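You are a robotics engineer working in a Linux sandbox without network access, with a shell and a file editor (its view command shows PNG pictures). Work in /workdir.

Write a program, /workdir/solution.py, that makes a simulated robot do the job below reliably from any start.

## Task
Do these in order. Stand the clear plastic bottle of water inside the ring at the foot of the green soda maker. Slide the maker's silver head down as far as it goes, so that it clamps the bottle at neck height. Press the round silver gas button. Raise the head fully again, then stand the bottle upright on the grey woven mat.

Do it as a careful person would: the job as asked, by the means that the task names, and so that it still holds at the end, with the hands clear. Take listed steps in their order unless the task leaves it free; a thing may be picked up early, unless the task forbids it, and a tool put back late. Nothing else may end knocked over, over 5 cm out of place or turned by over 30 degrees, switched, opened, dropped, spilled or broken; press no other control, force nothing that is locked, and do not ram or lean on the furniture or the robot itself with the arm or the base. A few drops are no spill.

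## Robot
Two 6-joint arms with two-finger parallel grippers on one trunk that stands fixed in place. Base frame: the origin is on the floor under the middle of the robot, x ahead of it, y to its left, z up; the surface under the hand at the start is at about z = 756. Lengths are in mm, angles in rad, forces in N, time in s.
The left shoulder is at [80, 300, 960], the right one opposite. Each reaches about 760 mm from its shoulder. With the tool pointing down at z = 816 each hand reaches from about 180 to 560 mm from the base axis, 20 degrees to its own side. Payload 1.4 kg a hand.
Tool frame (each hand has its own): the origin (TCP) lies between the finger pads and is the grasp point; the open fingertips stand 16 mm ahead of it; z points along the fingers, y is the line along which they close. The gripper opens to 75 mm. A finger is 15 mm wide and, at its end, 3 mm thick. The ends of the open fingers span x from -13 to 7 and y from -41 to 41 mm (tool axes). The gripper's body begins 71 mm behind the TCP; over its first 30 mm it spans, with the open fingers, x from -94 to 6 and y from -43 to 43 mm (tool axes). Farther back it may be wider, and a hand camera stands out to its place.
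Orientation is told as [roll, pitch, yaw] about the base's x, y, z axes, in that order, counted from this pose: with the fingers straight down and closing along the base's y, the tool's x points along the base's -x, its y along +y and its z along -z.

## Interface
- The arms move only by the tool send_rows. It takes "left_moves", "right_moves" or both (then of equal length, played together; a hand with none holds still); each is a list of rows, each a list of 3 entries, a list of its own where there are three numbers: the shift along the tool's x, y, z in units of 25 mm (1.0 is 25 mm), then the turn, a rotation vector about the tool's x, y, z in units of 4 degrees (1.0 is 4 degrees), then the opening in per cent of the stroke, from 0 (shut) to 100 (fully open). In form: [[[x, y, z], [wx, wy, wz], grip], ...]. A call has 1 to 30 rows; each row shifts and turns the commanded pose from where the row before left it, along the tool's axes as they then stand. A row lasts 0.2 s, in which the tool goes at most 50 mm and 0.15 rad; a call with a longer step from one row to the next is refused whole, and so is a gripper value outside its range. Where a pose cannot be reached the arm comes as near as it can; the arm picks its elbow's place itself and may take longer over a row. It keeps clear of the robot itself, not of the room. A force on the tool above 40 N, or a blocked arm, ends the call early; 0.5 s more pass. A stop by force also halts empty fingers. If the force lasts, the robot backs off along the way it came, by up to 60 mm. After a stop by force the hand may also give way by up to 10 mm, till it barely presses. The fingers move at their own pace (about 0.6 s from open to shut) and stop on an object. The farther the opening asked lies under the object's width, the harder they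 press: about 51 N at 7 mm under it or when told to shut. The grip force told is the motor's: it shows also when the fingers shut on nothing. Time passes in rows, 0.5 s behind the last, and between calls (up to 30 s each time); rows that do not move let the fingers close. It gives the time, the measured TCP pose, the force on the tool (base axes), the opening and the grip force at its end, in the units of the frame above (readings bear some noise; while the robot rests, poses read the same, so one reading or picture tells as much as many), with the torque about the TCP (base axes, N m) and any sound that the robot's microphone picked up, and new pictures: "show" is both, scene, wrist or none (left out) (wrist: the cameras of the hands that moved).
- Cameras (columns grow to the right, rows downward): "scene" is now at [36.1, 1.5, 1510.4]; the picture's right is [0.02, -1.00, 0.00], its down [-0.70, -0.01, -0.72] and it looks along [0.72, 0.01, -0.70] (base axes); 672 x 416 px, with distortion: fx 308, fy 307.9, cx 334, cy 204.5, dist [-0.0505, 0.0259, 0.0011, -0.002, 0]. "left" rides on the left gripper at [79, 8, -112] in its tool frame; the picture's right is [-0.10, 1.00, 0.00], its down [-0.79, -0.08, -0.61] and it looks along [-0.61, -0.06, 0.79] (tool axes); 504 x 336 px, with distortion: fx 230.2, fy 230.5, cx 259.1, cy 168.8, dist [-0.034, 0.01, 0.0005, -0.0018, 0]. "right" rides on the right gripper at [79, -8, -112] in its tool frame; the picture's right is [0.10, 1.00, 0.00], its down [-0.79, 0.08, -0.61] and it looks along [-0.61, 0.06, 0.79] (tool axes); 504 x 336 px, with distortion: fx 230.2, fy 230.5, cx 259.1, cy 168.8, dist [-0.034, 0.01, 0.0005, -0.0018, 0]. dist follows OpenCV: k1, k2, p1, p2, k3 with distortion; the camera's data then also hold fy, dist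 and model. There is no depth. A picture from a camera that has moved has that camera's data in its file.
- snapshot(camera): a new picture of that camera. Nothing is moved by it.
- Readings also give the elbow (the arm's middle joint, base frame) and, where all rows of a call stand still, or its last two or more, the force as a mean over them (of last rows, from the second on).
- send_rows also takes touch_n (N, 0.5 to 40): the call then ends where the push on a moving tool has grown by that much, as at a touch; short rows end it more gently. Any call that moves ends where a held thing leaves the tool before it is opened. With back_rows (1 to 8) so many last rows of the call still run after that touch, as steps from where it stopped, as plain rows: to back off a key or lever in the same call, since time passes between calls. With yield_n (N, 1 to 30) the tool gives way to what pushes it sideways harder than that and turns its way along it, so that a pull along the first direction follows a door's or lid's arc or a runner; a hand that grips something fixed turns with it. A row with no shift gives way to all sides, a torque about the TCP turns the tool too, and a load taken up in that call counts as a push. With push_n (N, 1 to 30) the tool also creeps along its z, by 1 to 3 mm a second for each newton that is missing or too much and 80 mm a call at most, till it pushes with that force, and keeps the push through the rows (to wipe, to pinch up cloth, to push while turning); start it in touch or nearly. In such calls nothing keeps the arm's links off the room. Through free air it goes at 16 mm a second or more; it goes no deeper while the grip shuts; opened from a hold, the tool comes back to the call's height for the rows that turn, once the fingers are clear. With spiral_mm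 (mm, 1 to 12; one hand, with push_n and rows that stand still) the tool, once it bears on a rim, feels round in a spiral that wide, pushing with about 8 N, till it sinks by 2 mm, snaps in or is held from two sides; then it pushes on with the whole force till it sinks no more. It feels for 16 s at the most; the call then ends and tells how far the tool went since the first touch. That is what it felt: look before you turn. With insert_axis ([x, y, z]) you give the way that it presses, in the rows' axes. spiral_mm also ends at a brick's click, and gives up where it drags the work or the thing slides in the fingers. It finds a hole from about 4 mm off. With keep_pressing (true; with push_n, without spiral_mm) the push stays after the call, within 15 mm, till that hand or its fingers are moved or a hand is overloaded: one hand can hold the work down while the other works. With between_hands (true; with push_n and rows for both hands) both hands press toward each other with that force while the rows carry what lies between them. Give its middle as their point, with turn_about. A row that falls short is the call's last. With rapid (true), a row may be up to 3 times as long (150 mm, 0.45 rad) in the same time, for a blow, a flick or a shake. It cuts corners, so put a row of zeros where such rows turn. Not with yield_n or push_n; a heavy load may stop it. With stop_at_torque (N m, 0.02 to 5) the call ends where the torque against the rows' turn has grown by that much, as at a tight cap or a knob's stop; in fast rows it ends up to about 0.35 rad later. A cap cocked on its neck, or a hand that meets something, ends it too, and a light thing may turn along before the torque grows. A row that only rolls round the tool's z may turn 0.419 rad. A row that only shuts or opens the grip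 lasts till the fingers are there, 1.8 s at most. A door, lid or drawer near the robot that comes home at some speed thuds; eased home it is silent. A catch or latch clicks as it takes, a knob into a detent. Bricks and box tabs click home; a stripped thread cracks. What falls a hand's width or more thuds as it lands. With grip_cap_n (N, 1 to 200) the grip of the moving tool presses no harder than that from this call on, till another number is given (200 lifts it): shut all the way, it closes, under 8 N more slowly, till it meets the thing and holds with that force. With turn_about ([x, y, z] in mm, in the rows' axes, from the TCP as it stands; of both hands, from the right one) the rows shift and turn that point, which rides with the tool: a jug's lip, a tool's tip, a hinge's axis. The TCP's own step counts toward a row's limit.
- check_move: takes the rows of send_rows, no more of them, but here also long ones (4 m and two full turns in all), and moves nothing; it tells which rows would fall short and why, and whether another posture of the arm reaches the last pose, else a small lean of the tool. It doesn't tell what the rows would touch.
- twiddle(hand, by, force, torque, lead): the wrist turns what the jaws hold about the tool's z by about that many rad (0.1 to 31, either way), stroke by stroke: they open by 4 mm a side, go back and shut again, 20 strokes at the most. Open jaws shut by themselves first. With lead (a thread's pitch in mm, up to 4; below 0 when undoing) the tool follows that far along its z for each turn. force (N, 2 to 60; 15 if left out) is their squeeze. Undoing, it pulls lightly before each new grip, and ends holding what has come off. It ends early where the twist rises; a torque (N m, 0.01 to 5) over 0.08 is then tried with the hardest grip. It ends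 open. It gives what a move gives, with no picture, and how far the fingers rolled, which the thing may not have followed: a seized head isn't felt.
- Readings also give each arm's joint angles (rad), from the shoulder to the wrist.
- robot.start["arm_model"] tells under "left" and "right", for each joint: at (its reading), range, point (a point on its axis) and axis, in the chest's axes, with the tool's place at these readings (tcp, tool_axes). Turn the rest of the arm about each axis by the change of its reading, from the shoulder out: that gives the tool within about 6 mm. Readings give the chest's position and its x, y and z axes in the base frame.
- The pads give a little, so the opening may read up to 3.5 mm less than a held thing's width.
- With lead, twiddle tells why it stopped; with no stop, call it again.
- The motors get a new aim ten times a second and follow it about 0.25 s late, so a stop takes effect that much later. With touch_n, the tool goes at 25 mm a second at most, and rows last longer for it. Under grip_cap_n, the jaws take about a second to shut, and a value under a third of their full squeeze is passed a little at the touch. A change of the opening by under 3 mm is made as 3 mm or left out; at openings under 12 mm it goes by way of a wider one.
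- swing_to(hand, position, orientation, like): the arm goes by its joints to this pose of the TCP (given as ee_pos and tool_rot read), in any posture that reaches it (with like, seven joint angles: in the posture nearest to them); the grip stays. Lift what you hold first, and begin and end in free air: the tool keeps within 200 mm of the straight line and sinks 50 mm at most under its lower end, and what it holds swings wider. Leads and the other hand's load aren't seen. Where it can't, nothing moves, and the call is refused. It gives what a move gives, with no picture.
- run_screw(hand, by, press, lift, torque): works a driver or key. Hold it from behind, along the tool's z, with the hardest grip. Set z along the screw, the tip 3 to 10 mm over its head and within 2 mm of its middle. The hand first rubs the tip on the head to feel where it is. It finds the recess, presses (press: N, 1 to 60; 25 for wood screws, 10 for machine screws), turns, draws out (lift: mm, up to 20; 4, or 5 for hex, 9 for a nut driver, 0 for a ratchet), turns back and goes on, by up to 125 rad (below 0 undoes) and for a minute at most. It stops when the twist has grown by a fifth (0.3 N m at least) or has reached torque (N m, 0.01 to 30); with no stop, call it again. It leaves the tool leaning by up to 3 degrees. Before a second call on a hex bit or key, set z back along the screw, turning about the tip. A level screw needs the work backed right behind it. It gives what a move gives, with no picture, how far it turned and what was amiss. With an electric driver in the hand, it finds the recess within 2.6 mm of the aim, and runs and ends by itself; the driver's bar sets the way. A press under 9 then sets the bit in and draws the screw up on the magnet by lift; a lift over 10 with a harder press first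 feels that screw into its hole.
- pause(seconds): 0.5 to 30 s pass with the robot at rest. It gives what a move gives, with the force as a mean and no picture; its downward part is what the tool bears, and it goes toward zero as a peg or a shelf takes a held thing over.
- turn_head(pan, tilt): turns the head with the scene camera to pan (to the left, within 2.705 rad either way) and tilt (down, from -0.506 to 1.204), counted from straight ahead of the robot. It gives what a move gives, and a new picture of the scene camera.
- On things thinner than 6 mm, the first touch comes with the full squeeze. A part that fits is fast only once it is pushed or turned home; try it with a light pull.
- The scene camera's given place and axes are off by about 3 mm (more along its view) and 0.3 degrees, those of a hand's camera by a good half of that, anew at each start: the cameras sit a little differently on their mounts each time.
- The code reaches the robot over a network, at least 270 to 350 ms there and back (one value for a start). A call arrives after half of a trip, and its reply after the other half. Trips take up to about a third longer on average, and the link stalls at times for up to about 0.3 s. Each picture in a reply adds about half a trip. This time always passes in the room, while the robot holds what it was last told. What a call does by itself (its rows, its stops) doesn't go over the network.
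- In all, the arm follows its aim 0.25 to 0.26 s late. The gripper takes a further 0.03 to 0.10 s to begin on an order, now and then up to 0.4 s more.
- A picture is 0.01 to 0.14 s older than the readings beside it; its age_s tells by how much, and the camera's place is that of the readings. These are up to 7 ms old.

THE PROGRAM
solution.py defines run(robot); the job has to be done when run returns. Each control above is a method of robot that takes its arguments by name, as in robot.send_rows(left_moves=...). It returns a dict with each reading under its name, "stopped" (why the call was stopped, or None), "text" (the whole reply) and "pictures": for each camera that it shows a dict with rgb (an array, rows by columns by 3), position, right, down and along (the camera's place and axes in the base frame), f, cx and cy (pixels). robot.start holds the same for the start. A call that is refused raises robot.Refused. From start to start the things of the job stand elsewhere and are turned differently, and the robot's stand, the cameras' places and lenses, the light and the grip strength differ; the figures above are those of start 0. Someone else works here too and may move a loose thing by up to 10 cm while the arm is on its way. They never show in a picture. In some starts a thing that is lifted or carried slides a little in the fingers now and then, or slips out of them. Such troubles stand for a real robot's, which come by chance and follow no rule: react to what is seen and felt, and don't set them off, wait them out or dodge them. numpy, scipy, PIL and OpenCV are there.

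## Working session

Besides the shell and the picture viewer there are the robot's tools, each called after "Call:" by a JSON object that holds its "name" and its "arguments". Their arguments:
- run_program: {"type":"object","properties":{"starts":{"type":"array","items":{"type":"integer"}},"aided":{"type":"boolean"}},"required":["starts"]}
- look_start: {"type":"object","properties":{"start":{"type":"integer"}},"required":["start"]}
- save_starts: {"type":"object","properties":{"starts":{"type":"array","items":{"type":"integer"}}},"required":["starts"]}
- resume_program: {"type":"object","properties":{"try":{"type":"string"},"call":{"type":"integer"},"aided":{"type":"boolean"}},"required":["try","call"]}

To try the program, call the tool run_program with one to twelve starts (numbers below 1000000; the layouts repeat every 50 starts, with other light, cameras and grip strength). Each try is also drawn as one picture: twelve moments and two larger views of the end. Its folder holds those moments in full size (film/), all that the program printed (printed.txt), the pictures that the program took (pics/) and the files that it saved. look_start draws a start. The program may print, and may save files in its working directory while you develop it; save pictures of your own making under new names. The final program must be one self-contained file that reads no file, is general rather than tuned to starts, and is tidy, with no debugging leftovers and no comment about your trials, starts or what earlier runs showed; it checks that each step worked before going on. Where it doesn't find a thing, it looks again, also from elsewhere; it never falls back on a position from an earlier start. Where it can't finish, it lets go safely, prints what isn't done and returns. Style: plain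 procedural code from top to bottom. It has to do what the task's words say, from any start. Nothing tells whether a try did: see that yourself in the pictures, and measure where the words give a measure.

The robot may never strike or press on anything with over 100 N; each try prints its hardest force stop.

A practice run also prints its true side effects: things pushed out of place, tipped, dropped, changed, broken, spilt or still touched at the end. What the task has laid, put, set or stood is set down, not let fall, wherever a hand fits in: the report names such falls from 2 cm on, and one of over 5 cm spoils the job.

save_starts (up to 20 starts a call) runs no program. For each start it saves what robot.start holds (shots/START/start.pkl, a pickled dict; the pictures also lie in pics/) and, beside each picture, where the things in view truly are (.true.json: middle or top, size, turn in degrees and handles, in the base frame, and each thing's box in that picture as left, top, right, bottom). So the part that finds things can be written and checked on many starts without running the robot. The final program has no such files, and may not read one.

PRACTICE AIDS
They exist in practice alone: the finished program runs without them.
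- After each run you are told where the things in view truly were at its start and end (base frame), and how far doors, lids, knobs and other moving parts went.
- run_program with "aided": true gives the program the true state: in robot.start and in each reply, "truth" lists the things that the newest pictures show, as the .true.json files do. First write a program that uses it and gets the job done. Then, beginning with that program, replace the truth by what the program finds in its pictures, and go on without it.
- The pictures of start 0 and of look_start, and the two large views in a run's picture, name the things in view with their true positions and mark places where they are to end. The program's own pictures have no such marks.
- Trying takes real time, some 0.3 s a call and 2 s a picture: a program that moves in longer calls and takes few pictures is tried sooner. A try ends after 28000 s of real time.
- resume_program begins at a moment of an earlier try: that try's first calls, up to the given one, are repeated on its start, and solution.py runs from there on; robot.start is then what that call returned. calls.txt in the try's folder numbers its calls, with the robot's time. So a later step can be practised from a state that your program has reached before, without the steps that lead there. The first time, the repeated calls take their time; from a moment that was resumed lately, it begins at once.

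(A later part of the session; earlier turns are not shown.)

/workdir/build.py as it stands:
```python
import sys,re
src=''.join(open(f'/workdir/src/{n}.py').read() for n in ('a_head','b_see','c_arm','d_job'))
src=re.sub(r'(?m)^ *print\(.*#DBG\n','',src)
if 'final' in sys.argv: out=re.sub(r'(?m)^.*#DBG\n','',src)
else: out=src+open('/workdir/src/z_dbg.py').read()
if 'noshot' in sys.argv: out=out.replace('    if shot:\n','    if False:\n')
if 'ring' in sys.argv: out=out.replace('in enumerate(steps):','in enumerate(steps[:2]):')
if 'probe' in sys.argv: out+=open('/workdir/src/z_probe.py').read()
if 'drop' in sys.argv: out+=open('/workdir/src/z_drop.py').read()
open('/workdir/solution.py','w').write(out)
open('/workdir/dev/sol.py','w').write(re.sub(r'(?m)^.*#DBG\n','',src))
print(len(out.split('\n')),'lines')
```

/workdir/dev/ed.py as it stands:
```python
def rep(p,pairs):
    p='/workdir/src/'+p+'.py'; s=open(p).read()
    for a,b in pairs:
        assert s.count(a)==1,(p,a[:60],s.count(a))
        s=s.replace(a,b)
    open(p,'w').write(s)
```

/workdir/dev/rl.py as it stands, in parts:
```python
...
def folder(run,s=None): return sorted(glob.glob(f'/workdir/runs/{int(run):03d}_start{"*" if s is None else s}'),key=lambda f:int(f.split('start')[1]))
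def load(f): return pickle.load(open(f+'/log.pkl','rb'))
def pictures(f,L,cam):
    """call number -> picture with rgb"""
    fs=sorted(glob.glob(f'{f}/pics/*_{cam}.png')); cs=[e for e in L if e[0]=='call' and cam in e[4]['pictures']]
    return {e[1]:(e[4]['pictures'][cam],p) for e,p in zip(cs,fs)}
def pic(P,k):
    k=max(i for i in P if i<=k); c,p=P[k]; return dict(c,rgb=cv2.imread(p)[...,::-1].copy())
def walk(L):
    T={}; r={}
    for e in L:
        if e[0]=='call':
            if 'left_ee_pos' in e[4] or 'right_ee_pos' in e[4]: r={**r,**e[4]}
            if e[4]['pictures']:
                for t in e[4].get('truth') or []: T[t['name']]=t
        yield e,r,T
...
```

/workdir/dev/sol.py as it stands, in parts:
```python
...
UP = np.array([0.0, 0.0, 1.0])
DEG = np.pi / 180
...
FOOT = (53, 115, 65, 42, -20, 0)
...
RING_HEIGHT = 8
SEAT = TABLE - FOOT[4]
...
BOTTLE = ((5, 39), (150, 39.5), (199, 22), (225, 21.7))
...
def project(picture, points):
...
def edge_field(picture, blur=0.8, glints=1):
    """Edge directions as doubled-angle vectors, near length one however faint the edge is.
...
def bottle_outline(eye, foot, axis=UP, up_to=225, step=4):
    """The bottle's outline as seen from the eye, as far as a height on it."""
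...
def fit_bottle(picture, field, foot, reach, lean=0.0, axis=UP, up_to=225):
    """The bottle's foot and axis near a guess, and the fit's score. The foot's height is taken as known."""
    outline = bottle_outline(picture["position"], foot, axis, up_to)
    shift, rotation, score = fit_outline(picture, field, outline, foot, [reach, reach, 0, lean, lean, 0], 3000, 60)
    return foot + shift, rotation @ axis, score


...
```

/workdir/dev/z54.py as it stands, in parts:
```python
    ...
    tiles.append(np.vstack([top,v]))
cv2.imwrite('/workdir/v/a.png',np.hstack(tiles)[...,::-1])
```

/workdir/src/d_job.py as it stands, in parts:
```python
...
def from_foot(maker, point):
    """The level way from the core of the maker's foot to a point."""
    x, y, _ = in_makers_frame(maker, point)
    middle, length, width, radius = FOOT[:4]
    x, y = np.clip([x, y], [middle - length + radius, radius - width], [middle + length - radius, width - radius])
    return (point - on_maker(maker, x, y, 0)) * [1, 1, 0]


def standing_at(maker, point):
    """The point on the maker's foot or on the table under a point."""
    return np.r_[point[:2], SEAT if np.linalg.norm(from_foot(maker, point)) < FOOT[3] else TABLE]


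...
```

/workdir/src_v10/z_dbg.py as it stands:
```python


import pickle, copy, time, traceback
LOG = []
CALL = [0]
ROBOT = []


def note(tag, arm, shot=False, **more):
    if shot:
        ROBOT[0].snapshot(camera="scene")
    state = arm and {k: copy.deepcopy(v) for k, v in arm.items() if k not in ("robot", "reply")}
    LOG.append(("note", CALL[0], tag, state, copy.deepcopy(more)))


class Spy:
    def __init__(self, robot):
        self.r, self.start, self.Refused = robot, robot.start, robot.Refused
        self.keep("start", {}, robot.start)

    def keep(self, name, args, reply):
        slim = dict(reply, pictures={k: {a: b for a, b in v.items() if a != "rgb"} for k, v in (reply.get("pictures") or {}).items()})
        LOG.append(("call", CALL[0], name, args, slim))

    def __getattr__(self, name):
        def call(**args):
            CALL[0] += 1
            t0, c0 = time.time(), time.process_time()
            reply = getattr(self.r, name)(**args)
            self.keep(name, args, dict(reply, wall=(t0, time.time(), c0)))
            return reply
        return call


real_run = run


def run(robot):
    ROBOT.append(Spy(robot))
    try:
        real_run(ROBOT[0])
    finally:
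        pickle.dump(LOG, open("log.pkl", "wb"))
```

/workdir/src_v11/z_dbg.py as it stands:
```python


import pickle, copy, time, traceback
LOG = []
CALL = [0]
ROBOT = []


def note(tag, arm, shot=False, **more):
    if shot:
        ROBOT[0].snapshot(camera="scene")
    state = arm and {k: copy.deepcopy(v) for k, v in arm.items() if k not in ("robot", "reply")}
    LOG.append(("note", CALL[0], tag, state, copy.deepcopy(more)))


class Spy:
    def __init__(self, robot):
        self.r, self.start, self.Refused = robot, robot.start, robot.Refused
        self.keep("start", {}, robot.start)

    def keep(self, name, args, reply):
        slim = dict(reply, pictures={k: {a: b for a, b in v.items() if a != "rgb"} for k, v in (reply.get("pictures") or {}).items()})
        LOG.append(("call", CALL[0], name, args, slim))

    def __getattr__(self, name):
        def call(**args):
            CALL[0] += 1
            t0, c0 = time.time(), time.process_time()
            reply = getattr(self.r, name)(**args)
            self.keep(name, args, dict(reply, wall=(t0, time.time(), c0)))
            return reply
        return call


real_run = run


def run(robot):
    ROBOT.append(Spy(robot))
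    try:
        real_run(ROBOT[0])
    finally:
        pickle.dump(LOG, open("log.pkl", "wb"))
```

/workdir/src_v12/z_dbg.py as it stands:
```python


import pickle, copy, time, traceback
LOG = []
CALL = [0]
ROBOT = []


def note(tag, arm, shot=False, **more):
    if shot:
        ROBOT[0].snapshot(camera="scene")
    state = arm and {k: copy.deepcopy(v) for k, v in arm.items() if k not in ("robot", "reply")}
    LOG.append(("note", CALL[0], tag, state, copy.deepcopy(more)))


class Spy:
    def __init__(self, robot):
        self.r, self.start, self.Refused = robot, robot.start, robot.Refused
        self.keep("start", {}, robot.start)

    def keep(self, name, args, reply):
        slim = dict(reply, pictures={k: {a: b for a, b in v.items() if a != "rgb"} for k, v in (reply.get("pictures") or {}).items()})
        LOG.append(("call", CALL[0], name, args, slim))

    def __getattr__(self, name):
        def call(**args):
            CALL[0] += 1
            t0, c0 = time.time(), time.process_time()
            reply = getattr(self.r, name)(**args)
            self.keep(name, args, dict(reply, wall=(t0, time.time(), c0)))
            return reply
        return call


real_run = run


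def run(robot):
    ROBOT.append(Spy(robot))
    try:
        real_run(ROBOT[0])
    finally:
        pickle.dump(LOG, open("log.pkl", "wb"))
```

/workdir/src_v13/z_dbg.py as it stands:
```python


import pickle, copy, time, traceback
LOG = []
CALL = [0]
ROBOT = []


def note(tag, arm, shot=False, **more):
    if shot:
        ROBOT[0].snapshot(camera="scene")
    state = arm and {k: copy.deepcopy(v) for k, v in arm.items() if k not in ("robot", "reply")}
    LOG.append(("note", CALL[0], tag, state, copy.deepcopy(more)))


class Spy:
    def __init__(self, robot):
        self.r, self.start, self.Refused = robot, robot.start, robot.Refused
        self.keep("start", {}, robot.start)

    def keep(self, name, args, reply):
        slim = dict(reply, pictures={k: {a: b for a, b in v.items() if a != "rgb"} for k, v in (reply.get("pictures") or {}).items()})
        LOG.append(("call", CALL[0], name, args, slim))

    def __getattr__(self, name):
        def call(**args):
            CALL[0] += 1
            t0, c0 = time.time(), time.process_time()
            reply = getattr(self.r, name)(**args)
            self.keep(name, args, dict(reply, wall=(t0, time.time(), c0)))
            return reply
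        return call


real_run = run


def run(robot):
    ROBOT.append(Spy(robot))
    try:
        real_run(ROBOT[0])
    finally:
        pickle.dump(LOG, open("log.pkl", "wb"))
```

```bash
cd /workdir/dev; python rl.py 044 167 - 2>&1 | cut -c1-260 | head -120
```

```text
0 0s step name=find the soda maker and the bottle
8 18s eye shift=[-6.  -5.   4.7]
9 19s step name=stand the bottle in the ring
10 22s maker maker=[410.8 318.6]/45.4/0 score=0.56 drop=1.05 |TRUE [412.0, 313.0, 777.0] 45.0 0.8
11 24s bottle foot=[446.4  71.9 756.5] score=0.71 |TRUE b-s [  36. -244.] tilt 0 z 757.0
11 24s plan L [ 330.  577. 1303.] cost=6.44 rest=[]
14 29s sight L [ 280.  320. 1119.] sh [-2.  0. -7.] tn [ 0.2  1.3 -0.7] score=0.42 bscore=0 ok=True
14 29s plan L [ 280.  320. 1119.] cost=6.76 rest=[]
17 36s bottle foot=None score=0.12 |TRUE b-s [  36. -244.] tilt 0 z 757.0
19 40s sight L [381.  73. 967.] sh [ 6.  2. -6.] tn [ 3.2  2.4 -0.2] score=0.32 bscore=0.48 ok=True
20 40s bottle foot=None score=0.30 |TRUE b-s [  36. -244.] tilt 0 z 757.0
22 44s sight L [422.  70. 966.] sh [ 7.  1. -8.] tn [ 3.   2.3 -0.1] score=0.32 bscore=0.49 ok=True
24 49s taken L [444.  71. 965.] |TRUE b-s [  36. -244.] tilt 0 z 757.0
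27 54s hold L [444.  71. 983.] slid=[-0.8 -0.3  3.6] turned=[ 0.6 -0.9  0. ] score=0.34 |TRUE b-s [  36. -244.] tilt 0 z 773.0
28 56s maker maker=[410.9 318.6]/45.4/0 score=0.29 drop=1.33 |TRUE [412.0, 313.0, 777.0] 45.0 0.8
28 56s gate L [444.  71. 983.] gate=[341.7 196.9 776.5] azimuth=-19.60
31 65s hold L [ 338.  199. 1003.] slid=[-1.7  0.4  2.3] turned=[0.1 1.4 0. ] score=0.38 |TRUE b-s [ -76. -118.] tilt 1 z 790.0
33 67s ring L [ 339.  198. 1002.] maker=[411.4 317.9]/45.8/0 score=0.40 seen=[331.2 197.6 789. ] axis=ax[ 0.8 -0.5] held=([337.  198.9 789. ] ax[ 1.3 -0.7]) bscore=0.58 |TRUE b-s [ -75. -119.] tilt 1 z 788.0
37 74s ring L [ 346.  198. 1002.] maker=[411.3 318.5]/45.6/0 score=0.40 seen=[337.2 197.4 789. ] axis=ax[ 1.4 -0.1] held=([337.5 196.6 789. ] ax[ 1.4 -0.4]) bscore=0.59 |TRUE b-s [ -68. -119.] tilt 2 z 788.0
41 83s trouble text=emulated slip
48 98s step name=stand the bottle in the ring
49 99s maker maker=[410.8 318.7]/45.2/0 score=0.54 drop=0.93 |TRUE [412.0, 313.0, 777.0] 45.0 0.8
50 101s tilted foot=[394.  326.6 780.5] axis=ax[ 4.8 -2.7] score=0.45 upright=0.24
50 101s plan L [ 333.  577. 1294.] cost=11.69 rest=[]
53 108s sight L [ 269.  318. 1124.] sh [-3.  0. -7.] tn [ 0.5  1.4 -0.6] score=0.44 bscore=0 ok=True
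53 108s plan L [ 269.  318. 1124.] cost=10.44 rest=[]
56 114s tilted foot=[394.6 327.1 780.5] axis=ax[ 4.7 -2.8] score=0.45 upright=0.27
58 118s sight L [309. 359. 987.] sh [ 0.  3. -7.] tn [-1.5 -0.1 -1.4] score=0.29 bscore=0 ok=True
59 118s tilted foot=[394.6 327.  780.5] axis=ax[ 4.6 -2.8] score=0.45 upright=0.28
61 121s sight L [387. 332. 981.] sh [ -1.   8. -13.] tn [ 0.   1.5 -3. ] score=0.31 bscore=0.49 ok=True
63 126s taken L [408. 315. 991.] |TRUE b-s [-6.  3.] tilt 5 z 776.0
66 132s hold L [ 373.  334. 1006.] slid=[-2.5  0.8 -2.8] turned=[ 0.4 -0.7  0. ] score=0.39 |TRUE b-s [-26.  11.] tilt 4 z 790.0
71 140s ring L [ 389.  324. 1005.] maker=[411.2 317.7]/45.6/0 score=0.46 seen=[403.  322.1 794.2] axis=ax[-3.  -0.9] held=([402.  318.8 794.2] ax[-2.6  1.1]) bscore=0.47 |TRUE b-s [-11.   4.] tilt 3 z 789.0
73 143s ring L [ 389.  321. 1005.] maker=[411.4 317.6]/45.8/0 score=0.47 seen=[402.9 319.6 793.7] axis=ax[-3.5 -1.3] held=([403.7 319.4 793.7] ax[-2.8  1. ]) bscore=0.46 |TRUE b-s [-11.   1.] tilt 3 z 788.0
76 147s ring L [ 392.  321. 1003.] maker=[411.5 317.6]/45.8/0 score=0.47 seen=[405.2 318.2 792.2] axis=ax[-2.8 -0.6] held=([405.1 319.4 792.2] ax[-2.5  1.1]) bscore=0.43 |TRUE b-s [-8.  1.] tilt 3 z 787.0
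78 150s ring L [ 392.  323. 1004.] maker=[411.4 317.6]/45.8/0 score=0.47 seen=[407.4 319.2 793.6] axis=ax[-3.6 -0.9] held=([406.8 319.9 793.6] ax[-2.9  1.1]) bscore=0.45 |TRUE b-s [-7.  1.] tilt 4 z 788.0
81 155s ring L [391. 323. 991.] maker=[411.3 317.5]/46.0/0 score=0.46 seen=[394.9 316.2 778.6] axis=ax[-3.4 -2.1] held=([406.1 320.5 782.2] ax[-3.   0.6]) bscore=0.45 |TRUE b-s [-10.   3.] tilt 3 z 776.0
84 161s ring L [ 396.  324. 1004.] maker=[411.5 317.6]/45.7/0 score=0.47 seen=[408.4 318.3 792.5] axis=ax[-3.4 -0.4] held=([409.7 320.7 792.5] ax[-2.4  1. ]) bscore=0.45 |TRUE b-s [-5.  2.] tilt 3 z 788.0
87 165s ring L [ 399.  328. 1005.] maker=[411.5 317.6]/45.7/0 score=0.47 seen=[411.4 322.4 794.3] axis=ax[-3.8 -1.1] held=([411.9 321.9 794.3] ax[-2.8  1. ]) bscore=0.45 |TRUE b-s [-2.  6.] tilt 3 z 789.0
92 174s ring L [ 397.  325. 1005.] maker=[411.6 317.5]/45.8/0 score=0.47 seen=[410.9 322.2 793.9] axis=ax[-3.7 -1.1] held=([410.9 320.6 793.9] ax[-2.9  0.9]) bscore=0.45 |TRUE b-s [-3.  5.] tilt 3 z 789.0
94 176s ring L [ 398.  323. 1004.] maker=[411.5 317.6]/45.7/0 score=0.47 seen=[409.8 318.9 793.3] axis=ax[-3.3 -0.4] held=([409.5 319.5 793.3] ax[-2.5  1.1]) bscore=0.45 |TRUE b-s [-3.  3.] tilt 3 z 788.0
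97 182s ring L [398. 324. 990.] maker=[411.2 317.6]/45.7/0 score=0.47 seen=[394.6 316.6 778. ] axis=ax[-0.6 -1.8] held=([408.8 321.1 781.3] ax[-2.   0.7]) bscore=0.45 |TRUE b-s [-6.  3.] tilt 1 z 777.0
99 185s ring L [ 398.  326. 1004.] maker=[411.4 317.7]/45.6/0 score=0.47 seen=[406.  321.2 793.3] axis=ax[-2.9 -1.6] held=([410.5 322.2 793.3] ax[-2.7  0.8]) bscore=0.45 |TRUE b-s [-5.  4.] tilt 2 z 789.0
104 194s ring L [ 403.  326. 1005.] maker=[411.6 317.7]/45.6/0 score=0.46 seen=[410.5 323.  794.5] axis=ax[-3.5 -1.6] held=([411.3 321.6 794.5] ax[-2.7  0.9]) bscore=0.46 |TRUE b-s [0. 6.] tilt 2 z 790.0
106 197s ring L [ 404.  324. 1006.] maker=[411.5 317.9]/45.6/0 score=0.45 seen=[413.  320.7 794.7] axis=ax[-3.8 -1.5] held=([412.  320.8 794.7] ax[-2.9  0.9]) bscore=0.46 |TRUE b-s [1. 4.] tilt 2 z 790.0
111 205s ring L [ 402.  325. 1006.] maker=[411.3 317.9]/45.5/0 score=0.46 seen=[411.9 320.7 794.7] axis=ax[-4.  -1.4] held=([411.6 321.2 794.7] ax[-2.9  1. ]) bscore=0.45 |TRUE b-s [0. 4.] tilt 2 z 790.0
114 210s ring L [401. 324. 990.] maker=[411.3 317.8]/45.6/0 score=0.47 seen=[394.3 316.5 777.8] axis=ax[-0.  -1.6] held=([405.7 320.9 781.2] ax[-1.7  0.8]) bscore=0.46 |TRUE b-s [-4.  3.] tilt 0 z 778.0
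119 220s maker maker=[411.2 317.9]/45.7/0 score=0.53 drop=0.84 |TRUE [412.0, 313.0, 777.0] 45.0 0.6
120 220s seated foot=[407.1 322.2 776.5] axis=ax[ 0.2 -0.5] score=0.47 maker=[411.2 317.9]/45.7/0 |TRUE b-s [-3.  3.] tilt 1 z 777.0
121 220s sight L [299. 360. 994.] sh [ 1.  5. -8.] tn [-1.3 -0.3 -2. ] score=0.30 bscore=0 ok=True
121 220s step name=slide the head down
121 220s step name=press the gas button
121 220s step name=raise the head
121 220s step name=stand the bottle on the mat
127 234s maker maker=[411.1 317.7]/45.7/0 score=0.56 drop=0.11 |TRUE [412.0, 313.0, 777.0] 45.0 0.6
128 236s bottle foot=[407.5 321.5 776.5] score=0.45 |TRUE b-s [-3.  3.] tilt 1 z 777.0
128 236s plan L [ 328.  581. 1296.] cost=8.10 rest=[]
130 240s bottle foot=[407.5 321.4 776.5] score=0.44 |TRUE b-s [-3.  3.] tilt 1 z 777.0
132 244s sight L [298. 349. 986.] sh [ 0.  5. -7.] tn [-0.6  0.1 -2.2] score=0.32 bscore=0 ok=True
133 244s bottle foot=[407.3 321.3 776.5] score=0.45 |TRUE b-s [-3.  3.] tilt 1 z 777.0
135 248s sight L [381. 329. 974.] sh [ -0.   7. -13.] tn [ 0.4  2.1 -2.9] score=0.29 bscore=0.47 ok=True
137 252s taken L [404. 321. 986.] |TRUE b-s [-3.  3.] tilt 1 z 777.0
140 257s hold L [ 377.  329. 1005.] slid=[-0.1  0.5  2.9] turned=[-0.   1.4  0. ] score=0.39 |TRUE b-s [-18.   5.] tilt 7 z 790.0
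143 262s trouble text=emulated slip
150 276s step name=stand the bottle on the mat
154 285s maker maker=[410.9 318.1]/45.7/0 score=0.56 drop=0.48 |TRUE [412.0, 312.0, 777.0] 45.0 0.6
155 287s bottle foot=[462.6 391.3 776.5] score=0.19 |TRUE b-s [-163.  155.] tilt 90 z 757.0
155 287s plan L [ 326.  582. 1288.] cost=8.18 rest=[]
158 294s sight L [ 277.  313. 1125.] sh [-3. -0. -9.] tn [ 1.2  1.4 -0.3] score=0.43 bscore=0 ok=True
158 294s plan L [ 277.  313. 1125.] cost=6.81 rest=[]
161 299s bottle foot=None score=0.29 |TRUE b-s [-163.  155.] tilt 90 z 757.0
163 303s sight L [355. 424. 989.] sh [-0.  3. -6.] tn [-0.7  1.9 -0.4] score=0.40 bscore=0 ok=True
164 303s bottle foot=None score=0.28 |TRUE b-s [-163.  155.] tilt 90 z 757.0
166 308s sight L [438. 409. 983.] sh [  2.   7. -11.] tn [-0.2  3.1  0. ] score=0.17 bscore=0.11 ok=False
168 310s sight L [438. 410. 982.] sh [  1.   8. -12.] tn [-0.   2.5 -2.2] score=0.17 bscore=0.10 ok=False
170 312s sight L [440. 409. 984.] sh [  3.   8. -10.] tn [ 0.   2.5 -2.2] score=0.17 bscore=0.10 ok=False
170 312s trouble text=the hand's camera can't confirm where the hand is
174 322s step name=stand the bottle on the mat
178 330s maker maker=[411.2 321.6]/43.9/0 score=0.56 drop=0.44 |TRUE [411.0, 316.0, 777.0] 43.0 0.6
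179 332s bottle foot=[468.  394.4 776.5] score=0.30 |TRUE b-s [-162.  151.] tilt 90 z 757.0
179 332s plan L [ 327.  576. 1305.] cost=11.95 rest=[]
182 340s sight L [ 281.  321. 1121.] sh [-3. -2. -7.] tn [0.  1.2 0.3] score=0.43 bscore=0 ok=True
182 340s plan L [ 281.  321. 1121.] cost=11.98 rest=[]
185 346s bottle foot=None score=0.14 |TRUE b-s [-195.  177.] tilt 90 z 757.0
187 350s sight L [370. 323. 986.] sh [-12.   1.  -7.] tn [3.  1.4 0.6] score=0.17 bscore=0 ok=False
189 352s sight L [366. 350. 977.] sh [-16.  28. -15.] tn [ 2.6 -1.1  5.6] score=0.26 bscore=0 ok=False
191 355s sight L [366. 350. 980.] sh [-16.  28. -13.] tn [ 2.5 -1.2  5.9] score=0.26 bscore=0 ok=False
191 355s trouble text=the hand's camera can't confirm where the hand is
195 367s step name=stand the bottle on the mat
199 375s maker maker=[448.9 281.5]/61.9/0 score=0.24 drop=-0.21 |TRUE [450.0, 275.0, 777.0] 61.0 0.7
200 378s bottle foot=None score=0.16 |TRUE b-s [-201.  192.] tilt 90 z 757.0
201 382s bottle foot=None score=0.17 |TRUE b-s [-201.  192.] tilt 90 z 757.0
202 386s bottle foot=None score=0.20 |TRUE b-s [-201.  192.] tilt 90 z 757.0
203 391s bottle foot=None score=0.32 |TRUE b-s [-201.  192.] tilt 90 z 757.0
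204 394s bottle foot=[556.3 564.1 756.5] score=0.18 |TRUE b-s [-201.  192.] tilt 90 z 757.0
205 398s mat foot=[556.3 564.1 756.5] woven=0.22 |TRUE b-s [-201.  192.] tilt 90 z 757.0
205 398s plan L [ 329.  577. 1302.] cost=8.59 rest=[]
208 405s sight L [ 323.  249. 1117.] sh [ 1.  6. -5.] tn [ 2.1  1.9 -1.6] score=0.41 bscore=0 ok=True
208 405s plan L [ 323.  249. 1117.] cost=7.09 rest=[]
211 412s bottle foot=None score=0.27 |TRUE b-s [-201.  192.] tilt 90 z 757.0
213 416s sight L [486. 574. 966.] sh [ 4.  6. -7.] tn [-0.8  1.2 -0.1] score=0.16 bscore=0.06 ok=False
215 419s sight L [486. 574. 966.] sh [ 4.  7. -6.] tn [-0.5  1.3 -0.2] score=0.16 bscore=0.06 ok=False
217 421s sight L [491. 574. 963.] sh [ 9.  6. -8.] tn [-1.1  0.8 -0.9] score=0.17 bscore=0.07 ok=False
217 421s trouble text=the hand's camera can't confirm where the hand is
221 429s step name=stand the bottle on the mat
225 437s maker maker=[449.1 282.1]/61.5/0 score=0.52 drop=-0.20 |TRUE [450.0, 275.0, 777.0] 61.0 0.7
226 439s bottle foot=[554.3 554.9 756.5] score=0.34 |TRUE b-s [-201.  192.] tilt 90 z 757.0
227 441s mat foot=[554.3 554.9 756.5] woven=0.27 |TRUE b-s [-201.  192.] tilt 90 z 757.0
227 441s plan L [ 328.  577. 1303.] cost=15.34 rest=[]
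230 448s sight L [ 317.  262. 1110.] sh [ -7.  17. -10.] tn [ 2.9  1.1 -5.1] score=0.42 bscore=0 ok=True
232 451s sight L [ 335.  240. 1121.] sh [ 2. 12. -6.] tn [ 2.2  0.9 -2.1] score=0.43 bscore=0 ok=True
232 451s plan L [ 335.  240. 1121.] cost=12.03 rest=[]
235 458s bottle foot=None score=0.27 |TRUE b-s [-201.  192.] tilt 90 z 757.0
237 462s sight L [488. 572. 964.] sh [ 5. -1. -9.] tn [-1.1  0.9 -0.7] score=0.17 bscore=0.06 ok=False
239 464s sight L [486. 572. 961.] sh [  2.  -1. -12.] tn [-1.9  0.4 -0.1] score=0.18 bscore=0.07 ok=False
241 466s sight L [488. 572. 966.] sh [ 5. -1. -7.] tn [-1.1  0.8 -0.9] score=0.18 bscore=0.04 ok=False
241 466s trouble text=the hand's camera can't confirm where the hand is
```

```bash
cd /workdir/dev; python rl.py 044 36 trouble,bottle,tilted,step,maker,taken 2>&1 | cut -c1-220 | head -60; cat ../runs/044_start36/printed.txt | head -30; cat z71.py
```

```text
0 0s step name=find the soda maker and the bottle
9 18s step name=stand the bottle in the ring
10 20s maker maker=[ 518.6 -125.3]/0.5/0 score=0.53 drop=0.41 |TRUE [512.0, -120.0, 777.0] 0.0 0.8
11 22s bottle foot=[ 432.4 -378.7  756.5] score=0.52 |TRUE b-s [ -87. -249.] tilt 0 z 757.0
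17 34s bottle foot=[ 432.6 -378.6  756.5] score=0.52 |TRUE b-s [ -87. -249.] tilt 0 z 757.0
20 37s bottle foot=[ 432.4 -378.6  756.5] score=0.52 |TRUE b-s [ -87. -249.] tilt 0 z 757.0
24 45s taken R [ 430. -379.  964.] |TRUE b-s [ -87. -249.] tilt 0 z 757.0
27 50s maker maker=[ 518.6 -125.2]/0.4/0 score=0.54 drop=0.35 |TRUE [512.0, -120.0, 777.0] 0.0 0.8
38 70s trouble text=emulated slip
45 82s step name=stand the bottle in the ring
46 84s maker maker=[ 518.7 -124.9]/0.3/0 score=0.46 drop=0.37 |TRUE [512.0, -120.0, 777.0] 0.0 0.7
47 86s bottle foot=[ 486.3 -161.8  776.5] score=0.19 |TRUE b-s [-44. -42.] tilt 11 z 775.0
53 99s bottle foot=None score=0.21 |TRUE b-s [-44. -42.] tilt 11 z 775.0
56 103s bottle foot=None score=0.22 |TRUE b-s [-44. -42.] tilt 11 z 775.0
62 112s trouble text=the hand's camera can't confirm where the hand is
66 121s step name=stand the bottle in the ring
67 123s maker maker=[ 518.7 -124.9]/0.3/0 score=0.46 drop=0.29 |TRUE [512.0, -120.0, 777.0] 0.0 0.7
68 125s bottle foot=[ 483.9 -161.4  776.5] score=0.21 |TRUE b-s [-44. -42.] tilt 11 z 775.0
74 138s bottle foot=None score=0.24 |TRUE b-s [-44. -42.] tilt 11 z 775.0
80 148s trouble text=the hand's camera can't confirm where the hand is
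84 157s step name=stand the bottle in the ring
85 158s maker maker=[ 518.7 -124.9]/0.3/0 score=0.46 drop=0.32 |TRUE [512.0, -120.0, 777.0] 0.0 0.7
86 160s bottle foot=[ 486.8 -161.3  776.5] score=0.21 |TRUE b-s [-44. -42.] tilt 11 z 775.0
92 176s bottle foot=None score=0.10 |TRUE b-s [-44. -42.] tilt 11 z 775.0
95 180s bottle foot=None score=0.16 |TRUE b-s [-44. -42.] tilt 11 z 775.0
101 189s trouble text=the hand's camera can't confirm where the hand is
105 199s step name=stand the bottle in the ring
106 200s maker maker=[ 518.7 -125. ]/0.4/0 score=0.46 drop=0.60 |TRUE [512.0, -120.0, 777.0] 0.0 0.7
107 202s bottle foot=[ 486.5 -161.8  776.5] score=0.22 |TRUE b-s [-44. -42.] tilt 11 z 775.0
113 217s bottle foot=None score=0.22 |TRUE b-s [-44. -42.] tilt 11 z 775.0
116 220s bottle foot=None score=0.21 |TRUE b-s [-44. -42.] tilt 11 z 775.0
122 229s trouble text=the hand's camera can't confirm where the hand is
dropped in 31 mm 2 deg ([468.0, -162.0, 894.0], 11, [775.0, 1013.0])
Trouble, trying to stand the bottle in the ring: emulated slip
Trouble, trying to stand the bottle in the ring: the hand's camera can't confirm where the hand is
Trouble, trying to stand the bottle in the ring: the hand's camera can't confirm where the hand is
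Trouble, trying to stand the bottle in the ring: the hand's camera can't confirm where the hand is
Trouble, trying to stand the bottle in the ring: the hand's camera can't confirm where the hand is
Not done: stand the bottle in the ring; slide the head down; press the gas button; raise the head; stand the bottle on the mat
import os
from rl import *
R=[]
for run in (36,38,40,41,42,43):
    for f in folder(run):
        L=load(f); last=None; rise=0; P=pictures(f,L,'scene')
        for e,r,T in walk(L):
            if e[0]!='note': continue
            _,k,tag,a,m=e
            if tag=='eye': rise=-m['shift'][2]
            if tag in('maker','ring','seated'): last=m['maker']
            if tag=='bottle':
                p=pic(P,k); p['position']=p['position']+UP*rise
                foot,axis,sc=sol.fit_bottle(p,sol.edge_field(p),last['seat']+UP*4,18,0.08)
                t=np.arccos(axis[2])/DEG
                R.append((m['score'],sc,t,m['foot'] is not None and np.linalg.norm(m['foot']-last['seat'])<12))
                if (sc>max(0.28,m['score']+0.03) and t>2) or '870031' in f: print(f.split('/')[-1],k,'upright %.2f tilted %.2f'%(m['score'],sc),foot-last['seat'],axis[:2]/DEG,'neck',(foot+211*axis-last['seat'])[:2])
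R=np.array(R); np.set_printoptions(precision=2)
I=R[R[:,3]>0]; O=R[R[:,3]==0]
print('in ring',len(I),'gain',np.percentile(I[:,1]-I[:,0],[0,5,50,95,100]),'tilt',np.percentile(I[:,2],[50,95,100]),'upright',np.percentile(I[:,0],[0,5,50]))
print('other',len(O),np.percentile(O[:,1],[50,90,95,100]))
```

```bash
cd /workdir/dev; cat > z80.py <<'E'
from rl import *
f=folder(44,36)[0]; L=load(f); P=pictures(f,L,'scene'); rise=0; last=None
ims=[]
for e,r,T in walk(L):
    if e[0]!='note': continue
    _,k,tag,a,m=e
    if tag=='eye': rise=-m['shift'][2]
    if tag in('maker','ring','seated'): last=m['maker']
    if tag=='bottle' and k in (47,68,86,107):
        p=pic(P,k); p['position']=p['position']+UP*rise
        fld=sol.edge_field(p)
        for name,st,reach,lean in (('seat',last['seat']+UP*4,18,.08),('seat2',last['seat']+UP*4,22,.12),('held',last['seat']+UP*4+[-22,-22,0],14,.12),('held0',last['seat']+[-22,-22,0],14,.12)):
            foot,axis,sc=sol.fit_bottle(p,fld,st,reach,lean)
            print(k,name,'%.2f'%sc,foot-last['seat'],axis[:2]/DEG)
        if k==47:
            im=cv2.resize(p['rgb'],None,fx=4,fy=4,interpolation=cv2.INTER_CUBIC)
            o=im.copy()
            for u,v in sol.project(p,sol.bottle_outline(p['position'],foot,axis)[:,:3]): cv2.circle(o,(int(u*4+2),int(v*4+2)),1,(255,255,0),-1)
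            c=(sol.project(p,foot[None]+UP*110)[0]*4).astype(int)
            ims=[x[c[1]-300:c[1]+300,c[0]-300:c[0]+300] for x in (im,o)]
cv2.imwrite('/workdir/v/a.png',np.hstack(ims)[...,::-1])
E
python z80.py
```

```text
47 seat 0.26 [-36.7  28.6   4. ] [-2.3  1. ]
47 seat2 0.36 [-26.5 -26.9   4. ] [-7.3 -8.6]
47 held 0.42 [-28.8 -27.7   4. ] [-6.8 -8.4]
47 held0 0.41 [-26.6 -28.1   0. ] [-6.4 -8.6]
68 seat 0.25 [-10.4  26.7   4. ] [3.  2.4]
68 seat2 0.36 [-29.1 -26.7   4. ] [-6.5 -8.7]
68 held 0.41 [-28.8 -27.7   4. ] [-6.8 -8.4]
68 held0 0.41 [-26.6 -28.1   0. ] [-6.4 -8.6]
86 seat 0.26 [-36.8  28.5   4. ] [-2.7  1.3]
86 seat2 0.36 [-28.7 -26.1   4. ] [-6.9 -8.7]
86 held 0.42 [-28.8 -27.7   4. ] [-6.8 -8.4]
86 held0 0.41 [-26.6 -28.3   0. ] [-6.4 -8.5]
107 seat 0.37 [-29.3 -28.2   4. ] [-6.6 -8.1]
107 seat2 0.37 [-30.1 -28.9   4. ] [-6.6 -7.8]
107 held 0.43 [-29.7 -28.6   4. ] [-6.6 -8. ]
107 held0 0.42 [-27.6 -29.3   0. ] [-6.2 -8.2]
```

View /workdir/v/a.png

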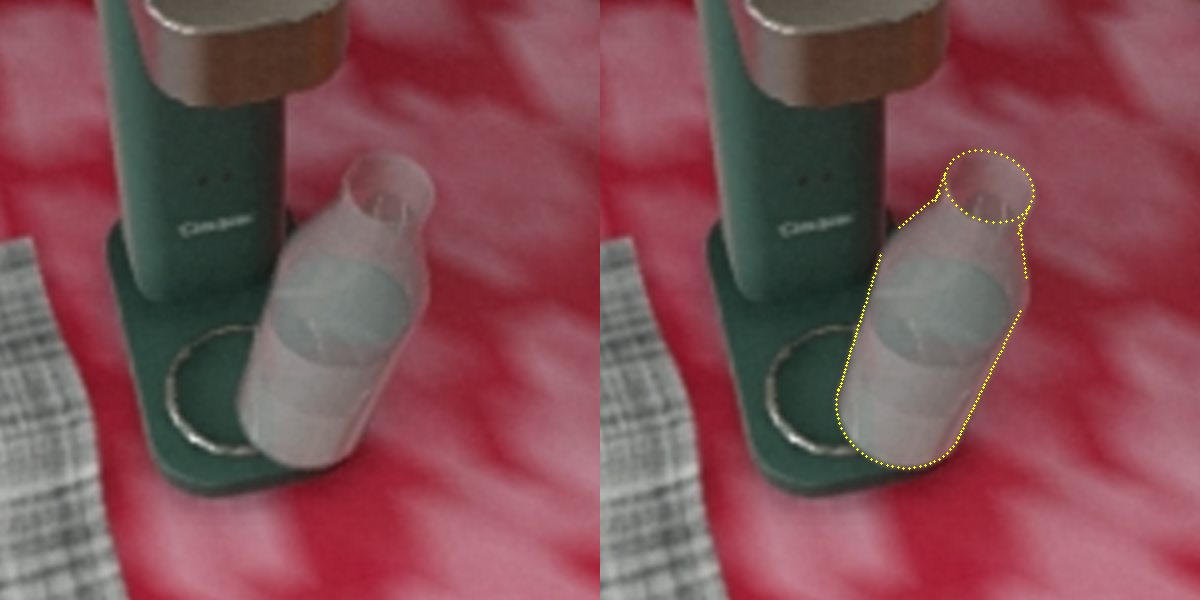

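```bash
cd /workdir; cp -r src src_v14; cd dev; cat > e90.py <<'E'
from ed import rep
rep('d_job',[('''def refind_bottle(picture, world, faint=True):
    """The standing bottle's foot and axis: at its last place, tilted on the ring's rim, or elsewhere.
    None if nowhere. With faint, a weak outline near the last place will do."""
    field, maker = edge_field(picture), world["maker"]
    foot, _, score = fit_bottle(picture, field, standing_at(maker, world["bottle"]), 10)
    *tilted, tilted_score = fit_bottle(picture, field, maker["seat"] + UP * RING_HEIGHT / 2, 18, 0.08)
    if tilted_score > max(0.38, score + 0.1) and tilted[1][2] < np.cos(3 * DEG):
        note("tilted", None, foot=tilted[0], axis=tilted[1], score=tilted_score, upright=score)  #DBG
        return tilted
''','''def has_room(maker, foot):
    """Whether a bottle can stand here: at the ring, or clear of the maker's foot."""
    return np.linalg.norm((foot - maker["seat"])[:2]) < 50 or np.linalg.norm(from_foot(maker, foot)) > FOOT[3] + 25


def refind_bottle(picture, world, faint=True):
    """The standing bottle's foot and axis: at its last place, tilted on the ring's rim, or elsewhere.
    None if nowhere. With faint, a weak outline near the last place will do."""
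    field, maker = edge_field(picture), world["maker"]
    last = standing_at(maker, world["bottle"])
    foot, _, score = fit_bottle(picture, field, last, 10)
    for guess in (maker["seat"], last) if last[2] == SEAT else (maker["seat"],):
        perch, axis, perch_score = fit_bottle(picture, field, guess + UP * RING_HEIGHT / 2, 16, 0.1)
        if perch_score > max(0.38, score + 0.1) and axis[2] < np.cos(3 * DEG) and has_room(maker, perch):
            note("tilted", None, foot=perch, axis=axis, score=perch_score, upright=score)  #DBG
            return perch, axis
'''),
('''    return None if foot is None else (foot, UP)''','''    return (foot, UP) if foot is not None and has_room(maker, foot) else None''')])
E
python e90.py; cd ..; python build.py noshot drop; cd dev
cat > z81.py <<'E'
from rl import *
import sys
from multiprocessing import Pool
def one(f):
    L=load(f); last=None; rise=0; P=pictures(f,L,'scene'); prev=None; out=[]; n=0
    for e,r,T in walk(L):
        if e[0]!='note': continue
        _,k,tag,a,m=e
        if tag=='eye': rise=-m['shift'][2]
        if tag in('maker','ring','seated'): last=m['maker']
        if tag=='ring': prev=m['held'][0]
        if tag=='seated': prev=m['foot']
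        if tag=='trouble' and 'slip' in m['text'] or tag=='trouble' and 'left the' in m['text']: prev=None
        if tag in('bottle','tilted'):
            p=pic(P,k); p['position']=p['position']+UP*rise
            guess=prev if prev is not None else m['foot']
            if guess is None: continue
            got=sol.refind_bottle(p,dict(maker=last,bottle=guess),faint=False); n+=1
            old=m['foot']
            same=(got is None and old is None) or (got is not None and old is not None and np.linalg.norm(got[0]-old)<6 and (got[1][2]<1)==(tag=='tilted'))
            if not same: out.append(f"{f.split('/')[-1]} {k} {tag} old {None if old is None else old-last['seat']} {m['score']:.2f} new {got and (got[0]-last['seat'],got[1][:2]/DEG)}")
            if old is not None: prev=old
    return n,out
if __name__=='__main__':
    fs=[f for run in sys.argv[1:] for f in folder(run)]
    N=0
    for n,out in Pool(2).imap(one,fs):
        N+=n
        for o in out: print(o,flush=True)
    print(N)
E
timeout 560 python z81.py 44 43 42
```

```text
1379 lines
044_start0 168 bottle old [-18.1 357.9 -20. ] 0.25 new None
044_start1 186 bottle old [-26.4 352.7 -20. ] 0.25 new None
044_start3 191 bottle old [-24.4 336.2 -20. ] 0.28 new None
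044_start9 177 bottle old [-44.  341.8 -20. ] 0.20 new None
044_start36 47 bottle old [-32.4 -36.9   0. ] 0.19 new (array([-28.9, -28. ,   4. ]), array([-6.8, -8.3]))
044_start36 53 bottle old None 0.21 new (array([-29. , -28.3,   4. ]), array([-6.8, -8.2]))
044_start36 56 bottle old None 0.22 new (array([-28.9, -28.1,   4. ]), array([-6.8, -8.2]))
044_start36 68 bottle old [-34.8 -36.5   0. ] 0.21 new (array([-28.8, -28.1,   4. ]), array([-6.8, -8.2]))
044_start36 86 bottle old [-31.9 -36.3   0. ] 0.21 new (array([-28.9, -28.1,   4. ]), array([-6.8, -8.2]))
044_start36 107 bottle old [-32.2 -36.7   0. ] 0.22 new (array([-29.7, -28.5,   4. ]), array([-6.6, -8.1]))
044_start36 113 bottle old None 0.22 new (array([-29.6, -28.5,   4. ]), array([-6.7, -8. ]))
044_start36 116 bottle old None 0.21 new (array([-29.5, -28.6,   4. ]), array([-6.7, -8. ]))
044_start42 168 bottle old [-25.6 332.7 -20. ] 0.21 new None
044_start167 155 bottle old [51.7 73.3  0. ] 0.19 new None
044_start167 179 bottle old [56.8 72.8  0. ] 0.30 new None
044_start167 204 bottle old [107.4 282.6 -20. ] 0.18 new None
043_start760015 146 bottle old [-34.9 346.6 -20. ] 0.23 new None
043_start770016 175 bottle old [-21.5 319.3 -20. ] 0.25 new None
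043_start790020 141 bottle old [  0.7 305.2 -20. ] 0.29 new None
043_start800021 139 bottle old [ 26.9 310.9 -20. ] 0.26 new None
043_start810022 146 bottle old [-26.6 336.3 -20. ] 0.19 new None
043_start820024 136 bottle old [ 16.2 329.3 -20. ] 0.32 new None
043_start850028 169 bottle old [  2.3 322.5 -20. ] 0.21 new None
043_start860030 144 bottle old [  1.6 298.8 -20. ] 0.28 new None
043_start870031 140 bottle old [-0.9 28.6  0. ] 0.23 new (array([-6.8, 29.8,  4. ]), array([ 2., -8.]))
043_start870031 146 bottle old None 0.27 new (array([-6.8, 29.8,  4. ]), array([ 2., -8.]))
043_start870031 149 bottle old None 0.26 new (array([-6.8, 29.7,  4. ]), array([ 2., -8.]))
043_start870031 163 bottle old [-35.8  31.1   0. ] 0.26 new (array([-6., 30.,  4.]), array([ 1.9, -7.9]))
043_start870031 169 bottle old None 0.27 new (array([-6.4, 30. ,  4. ]), array([ 2., -8.]))
043_start870031 172 bottle old None 0.26 new (array([-6.5, 30.1,  4. ]), array([ 2.1, -8. ]))
043_start870031 186 bottle old [-35.   30.5   0. ] 0.26 new (array([-6.9, 29.9,  4. ]), array([ 2.1, -8.1]))
043_start870031 211 bottle old [-2.2 28.5  0. ] 0.25 new (array([-6.5, 30.3,  4. ]), array([ 2.1, -8. ]))
042_start560017 159 bottle old [-107.4  167.3  -20. ] 0.32 new None
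042_start670000 143 bottle old [-15.3 337.8 -20. ] 0.20 new None
042_start680003 172 bottle old [ -8.3 344.4 -20. ] 0.22 new None
042_start710007 151 bottle old [-20.8 344.8 -20. ] 0.29 new None
042_start720008 155 bottle old [ 34.4 315.4 -20. ] 0.30 new None
042_start730009 151 bottle old [-14.8 321.9 -20. ] 0.28 new None
042_start740010 146 bottle old [-36.2 328.4 -20. ] 0.21 new None
042_start750013 144 bottle old [ 31.3 289.5 -20. ] 0.28 new None
298
```

```bash
cd /workdir/dev; cat > z82.py <<'E'
from rl import *
import sys
from multiprocessing import Pool
def one(f):
    L=load(f); last=None; rise=0; P=pictures(f,L,'scene'); out=[]; R=[]; cnt=0
    for e,r,T in walk(L):
        if e[0]!='note': continue
        _,k,tag,a,m=e
        if tag=='eye': rise=-m['shift'][2]
        if tag=='ring':
            R.append((k,m))
        if tag=='seated' and R:
            k0,m0=R[-1]; downs=sum(1 for _,x in R if abs(x['seen'][2]-x['held'][0][2])>1e-6); n=len(R); R=[]
            p=pic(P,k0); p['position']=p['position']+UP*rise; fld=sol.edge_field(p)
            foot,axis=m0['held']; res=[]
            for reach,lean in ((8,.02),(4,.02),(3,.012)):
                s,_,sc=sol.fit_bottle(p,fld,np.r_[foot[:2],m0['seen'][2]],reach,lean,axis,195)
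                res.append(np.linalg.norm((s-m['foot'])[:2]))
            out.append((f.split('/')[-1],n,downs,np.linalg.norm((foot-m['foot'])[:2]),*res,np.linalg.norm(m['foot']-m['maker']['seat'])))
    return out
if __name__=='__main__':
    fs=[f for run in sys.argv[1:] for f in folder(run)]
    A=[]
    for out in Pool(2).imap(one,fs):
        for o in out:
            A.append(o[1:])
            if o[2]>1 or max(o[4:7])>5: print(o[:3],np.round(o[3:],1),flush=True)
    A=np.array(A); print(len(A)); print(np.percentile(A,[50,90,100],axis=0))
E
timeout 560 python z82.py 44 43 42 41 40 38 36
```

```text
('044_start0', 11, 2) [0.7 1.4 1.3 2.  3.3]
('044_start1', 16, 3) [2.  9.6 9.3 9.  4.3]
('044_start3', 16, 3) [1.6 1.8 1.7 1.8 3.2]
('044_start9', 11, 2) [2.7 0.2 0.2 0.1 3.8]
('044_start42', 11, 2) [1.8 0.8 0.7 0.8 3.8]
('044_start167', 17, 3) [ 1.9 14.1 13.6  0.5  6. ]
('043_start800021', 4, 1) [5.6 5.2 5.2 5.  4.6]
('042_start560017', 12, 3) [8.  1.7 1.9 2.1 4.5]
('042_start650017', 10, 3) [1.3 1.  1.  0.8 2. ]
('042_start660067', 10, 2) [6.  2.1 2.1 2.  4.7]
('042_start700006', 6, 1) [7.3 6.8 6.7 6.8 5.2]
('041_start550029', 5, 1) [5.7 6.5 6.3 6.1 6. ]
('041_start580018', 5, 1) [4.1 5.  5.  4.8 4.6]
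('041_start600023', 6, 2) [2.6 0.6 0.7 0.8 1.7]
('040_start420012', 4, 1) [5.9 5.2 5.3 5.1 4.7]
('040_start450017', 16, 3) [ 1.8 12.  11.1  2.1  2.6]
('040_start460045', 6, 2) [6.3 6.1 6.  5.9 3.3]
('040_start470042', 5, 1) [6.4 6.5 6.5 6.5 4.7]
('040_start490036', 11, 2) [6.9 1.8 1.9 2.2 3.5]
('040_start500002', 6, 2) [5.2 6.4 6.4 6.5 5.4]
('036_start90479', 4, 0) [115.2 110.1 110.2 110.4  25.2]
('036_start90479', 12, 2) [4.4 1.5 1.6 2.1 4.1]
('036_start104467', 4, 1) [5.4 5.8 5.8 6.5 3.4]
('036_start360711', 9, 2) [3.9 2.2 1.8 1.9 2.7]
('036_start370862', 11, 2) [4.8 2.8 2.6 2.1 0.9]
('036_start391065', 6, 2) [4.9 1.6 1.1 1.3 3.2]
('036_start401118', 16, 3) [1.8 1.8 1.8 0.9 7.3]
66
[[  5.    1.    4.1   2.9   2.9   2.5   3.5]
 [ 11.5   2.5   6.1   6.5   6.4   6.    5. ]
 [ 17.    3.  115.2 110.1 110.2 110.4  25.2]]
```

```bash
cd /workdir/dev; cat > e91.py <<'E'
from ed import rep
rep('d_job',[('''    z = SEAT + BOTTLE[0][1] * np.linalg.norm(axis[:2]) if seated else foot[2]
    seen, _, bottle_score = fit_bottle(picture, field, np.r_[foot[:2], z], 8, 0.02, axis, 195)
''','''    z, reach, lean = (SEAT + BOTTLE[0][1] * np.linalg.norm(axis[:2]), 3, 0.012) if seated else (foot[2], 8, 0.02)
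    seen, _, bottle_score = fit_bottle(picture, field, np.r_[foot[:2], z], reach, lean, axis, 195)
''')])
E
python e91.py; cd ..; python build.py noshot drop
```

```text
1379 lines
```

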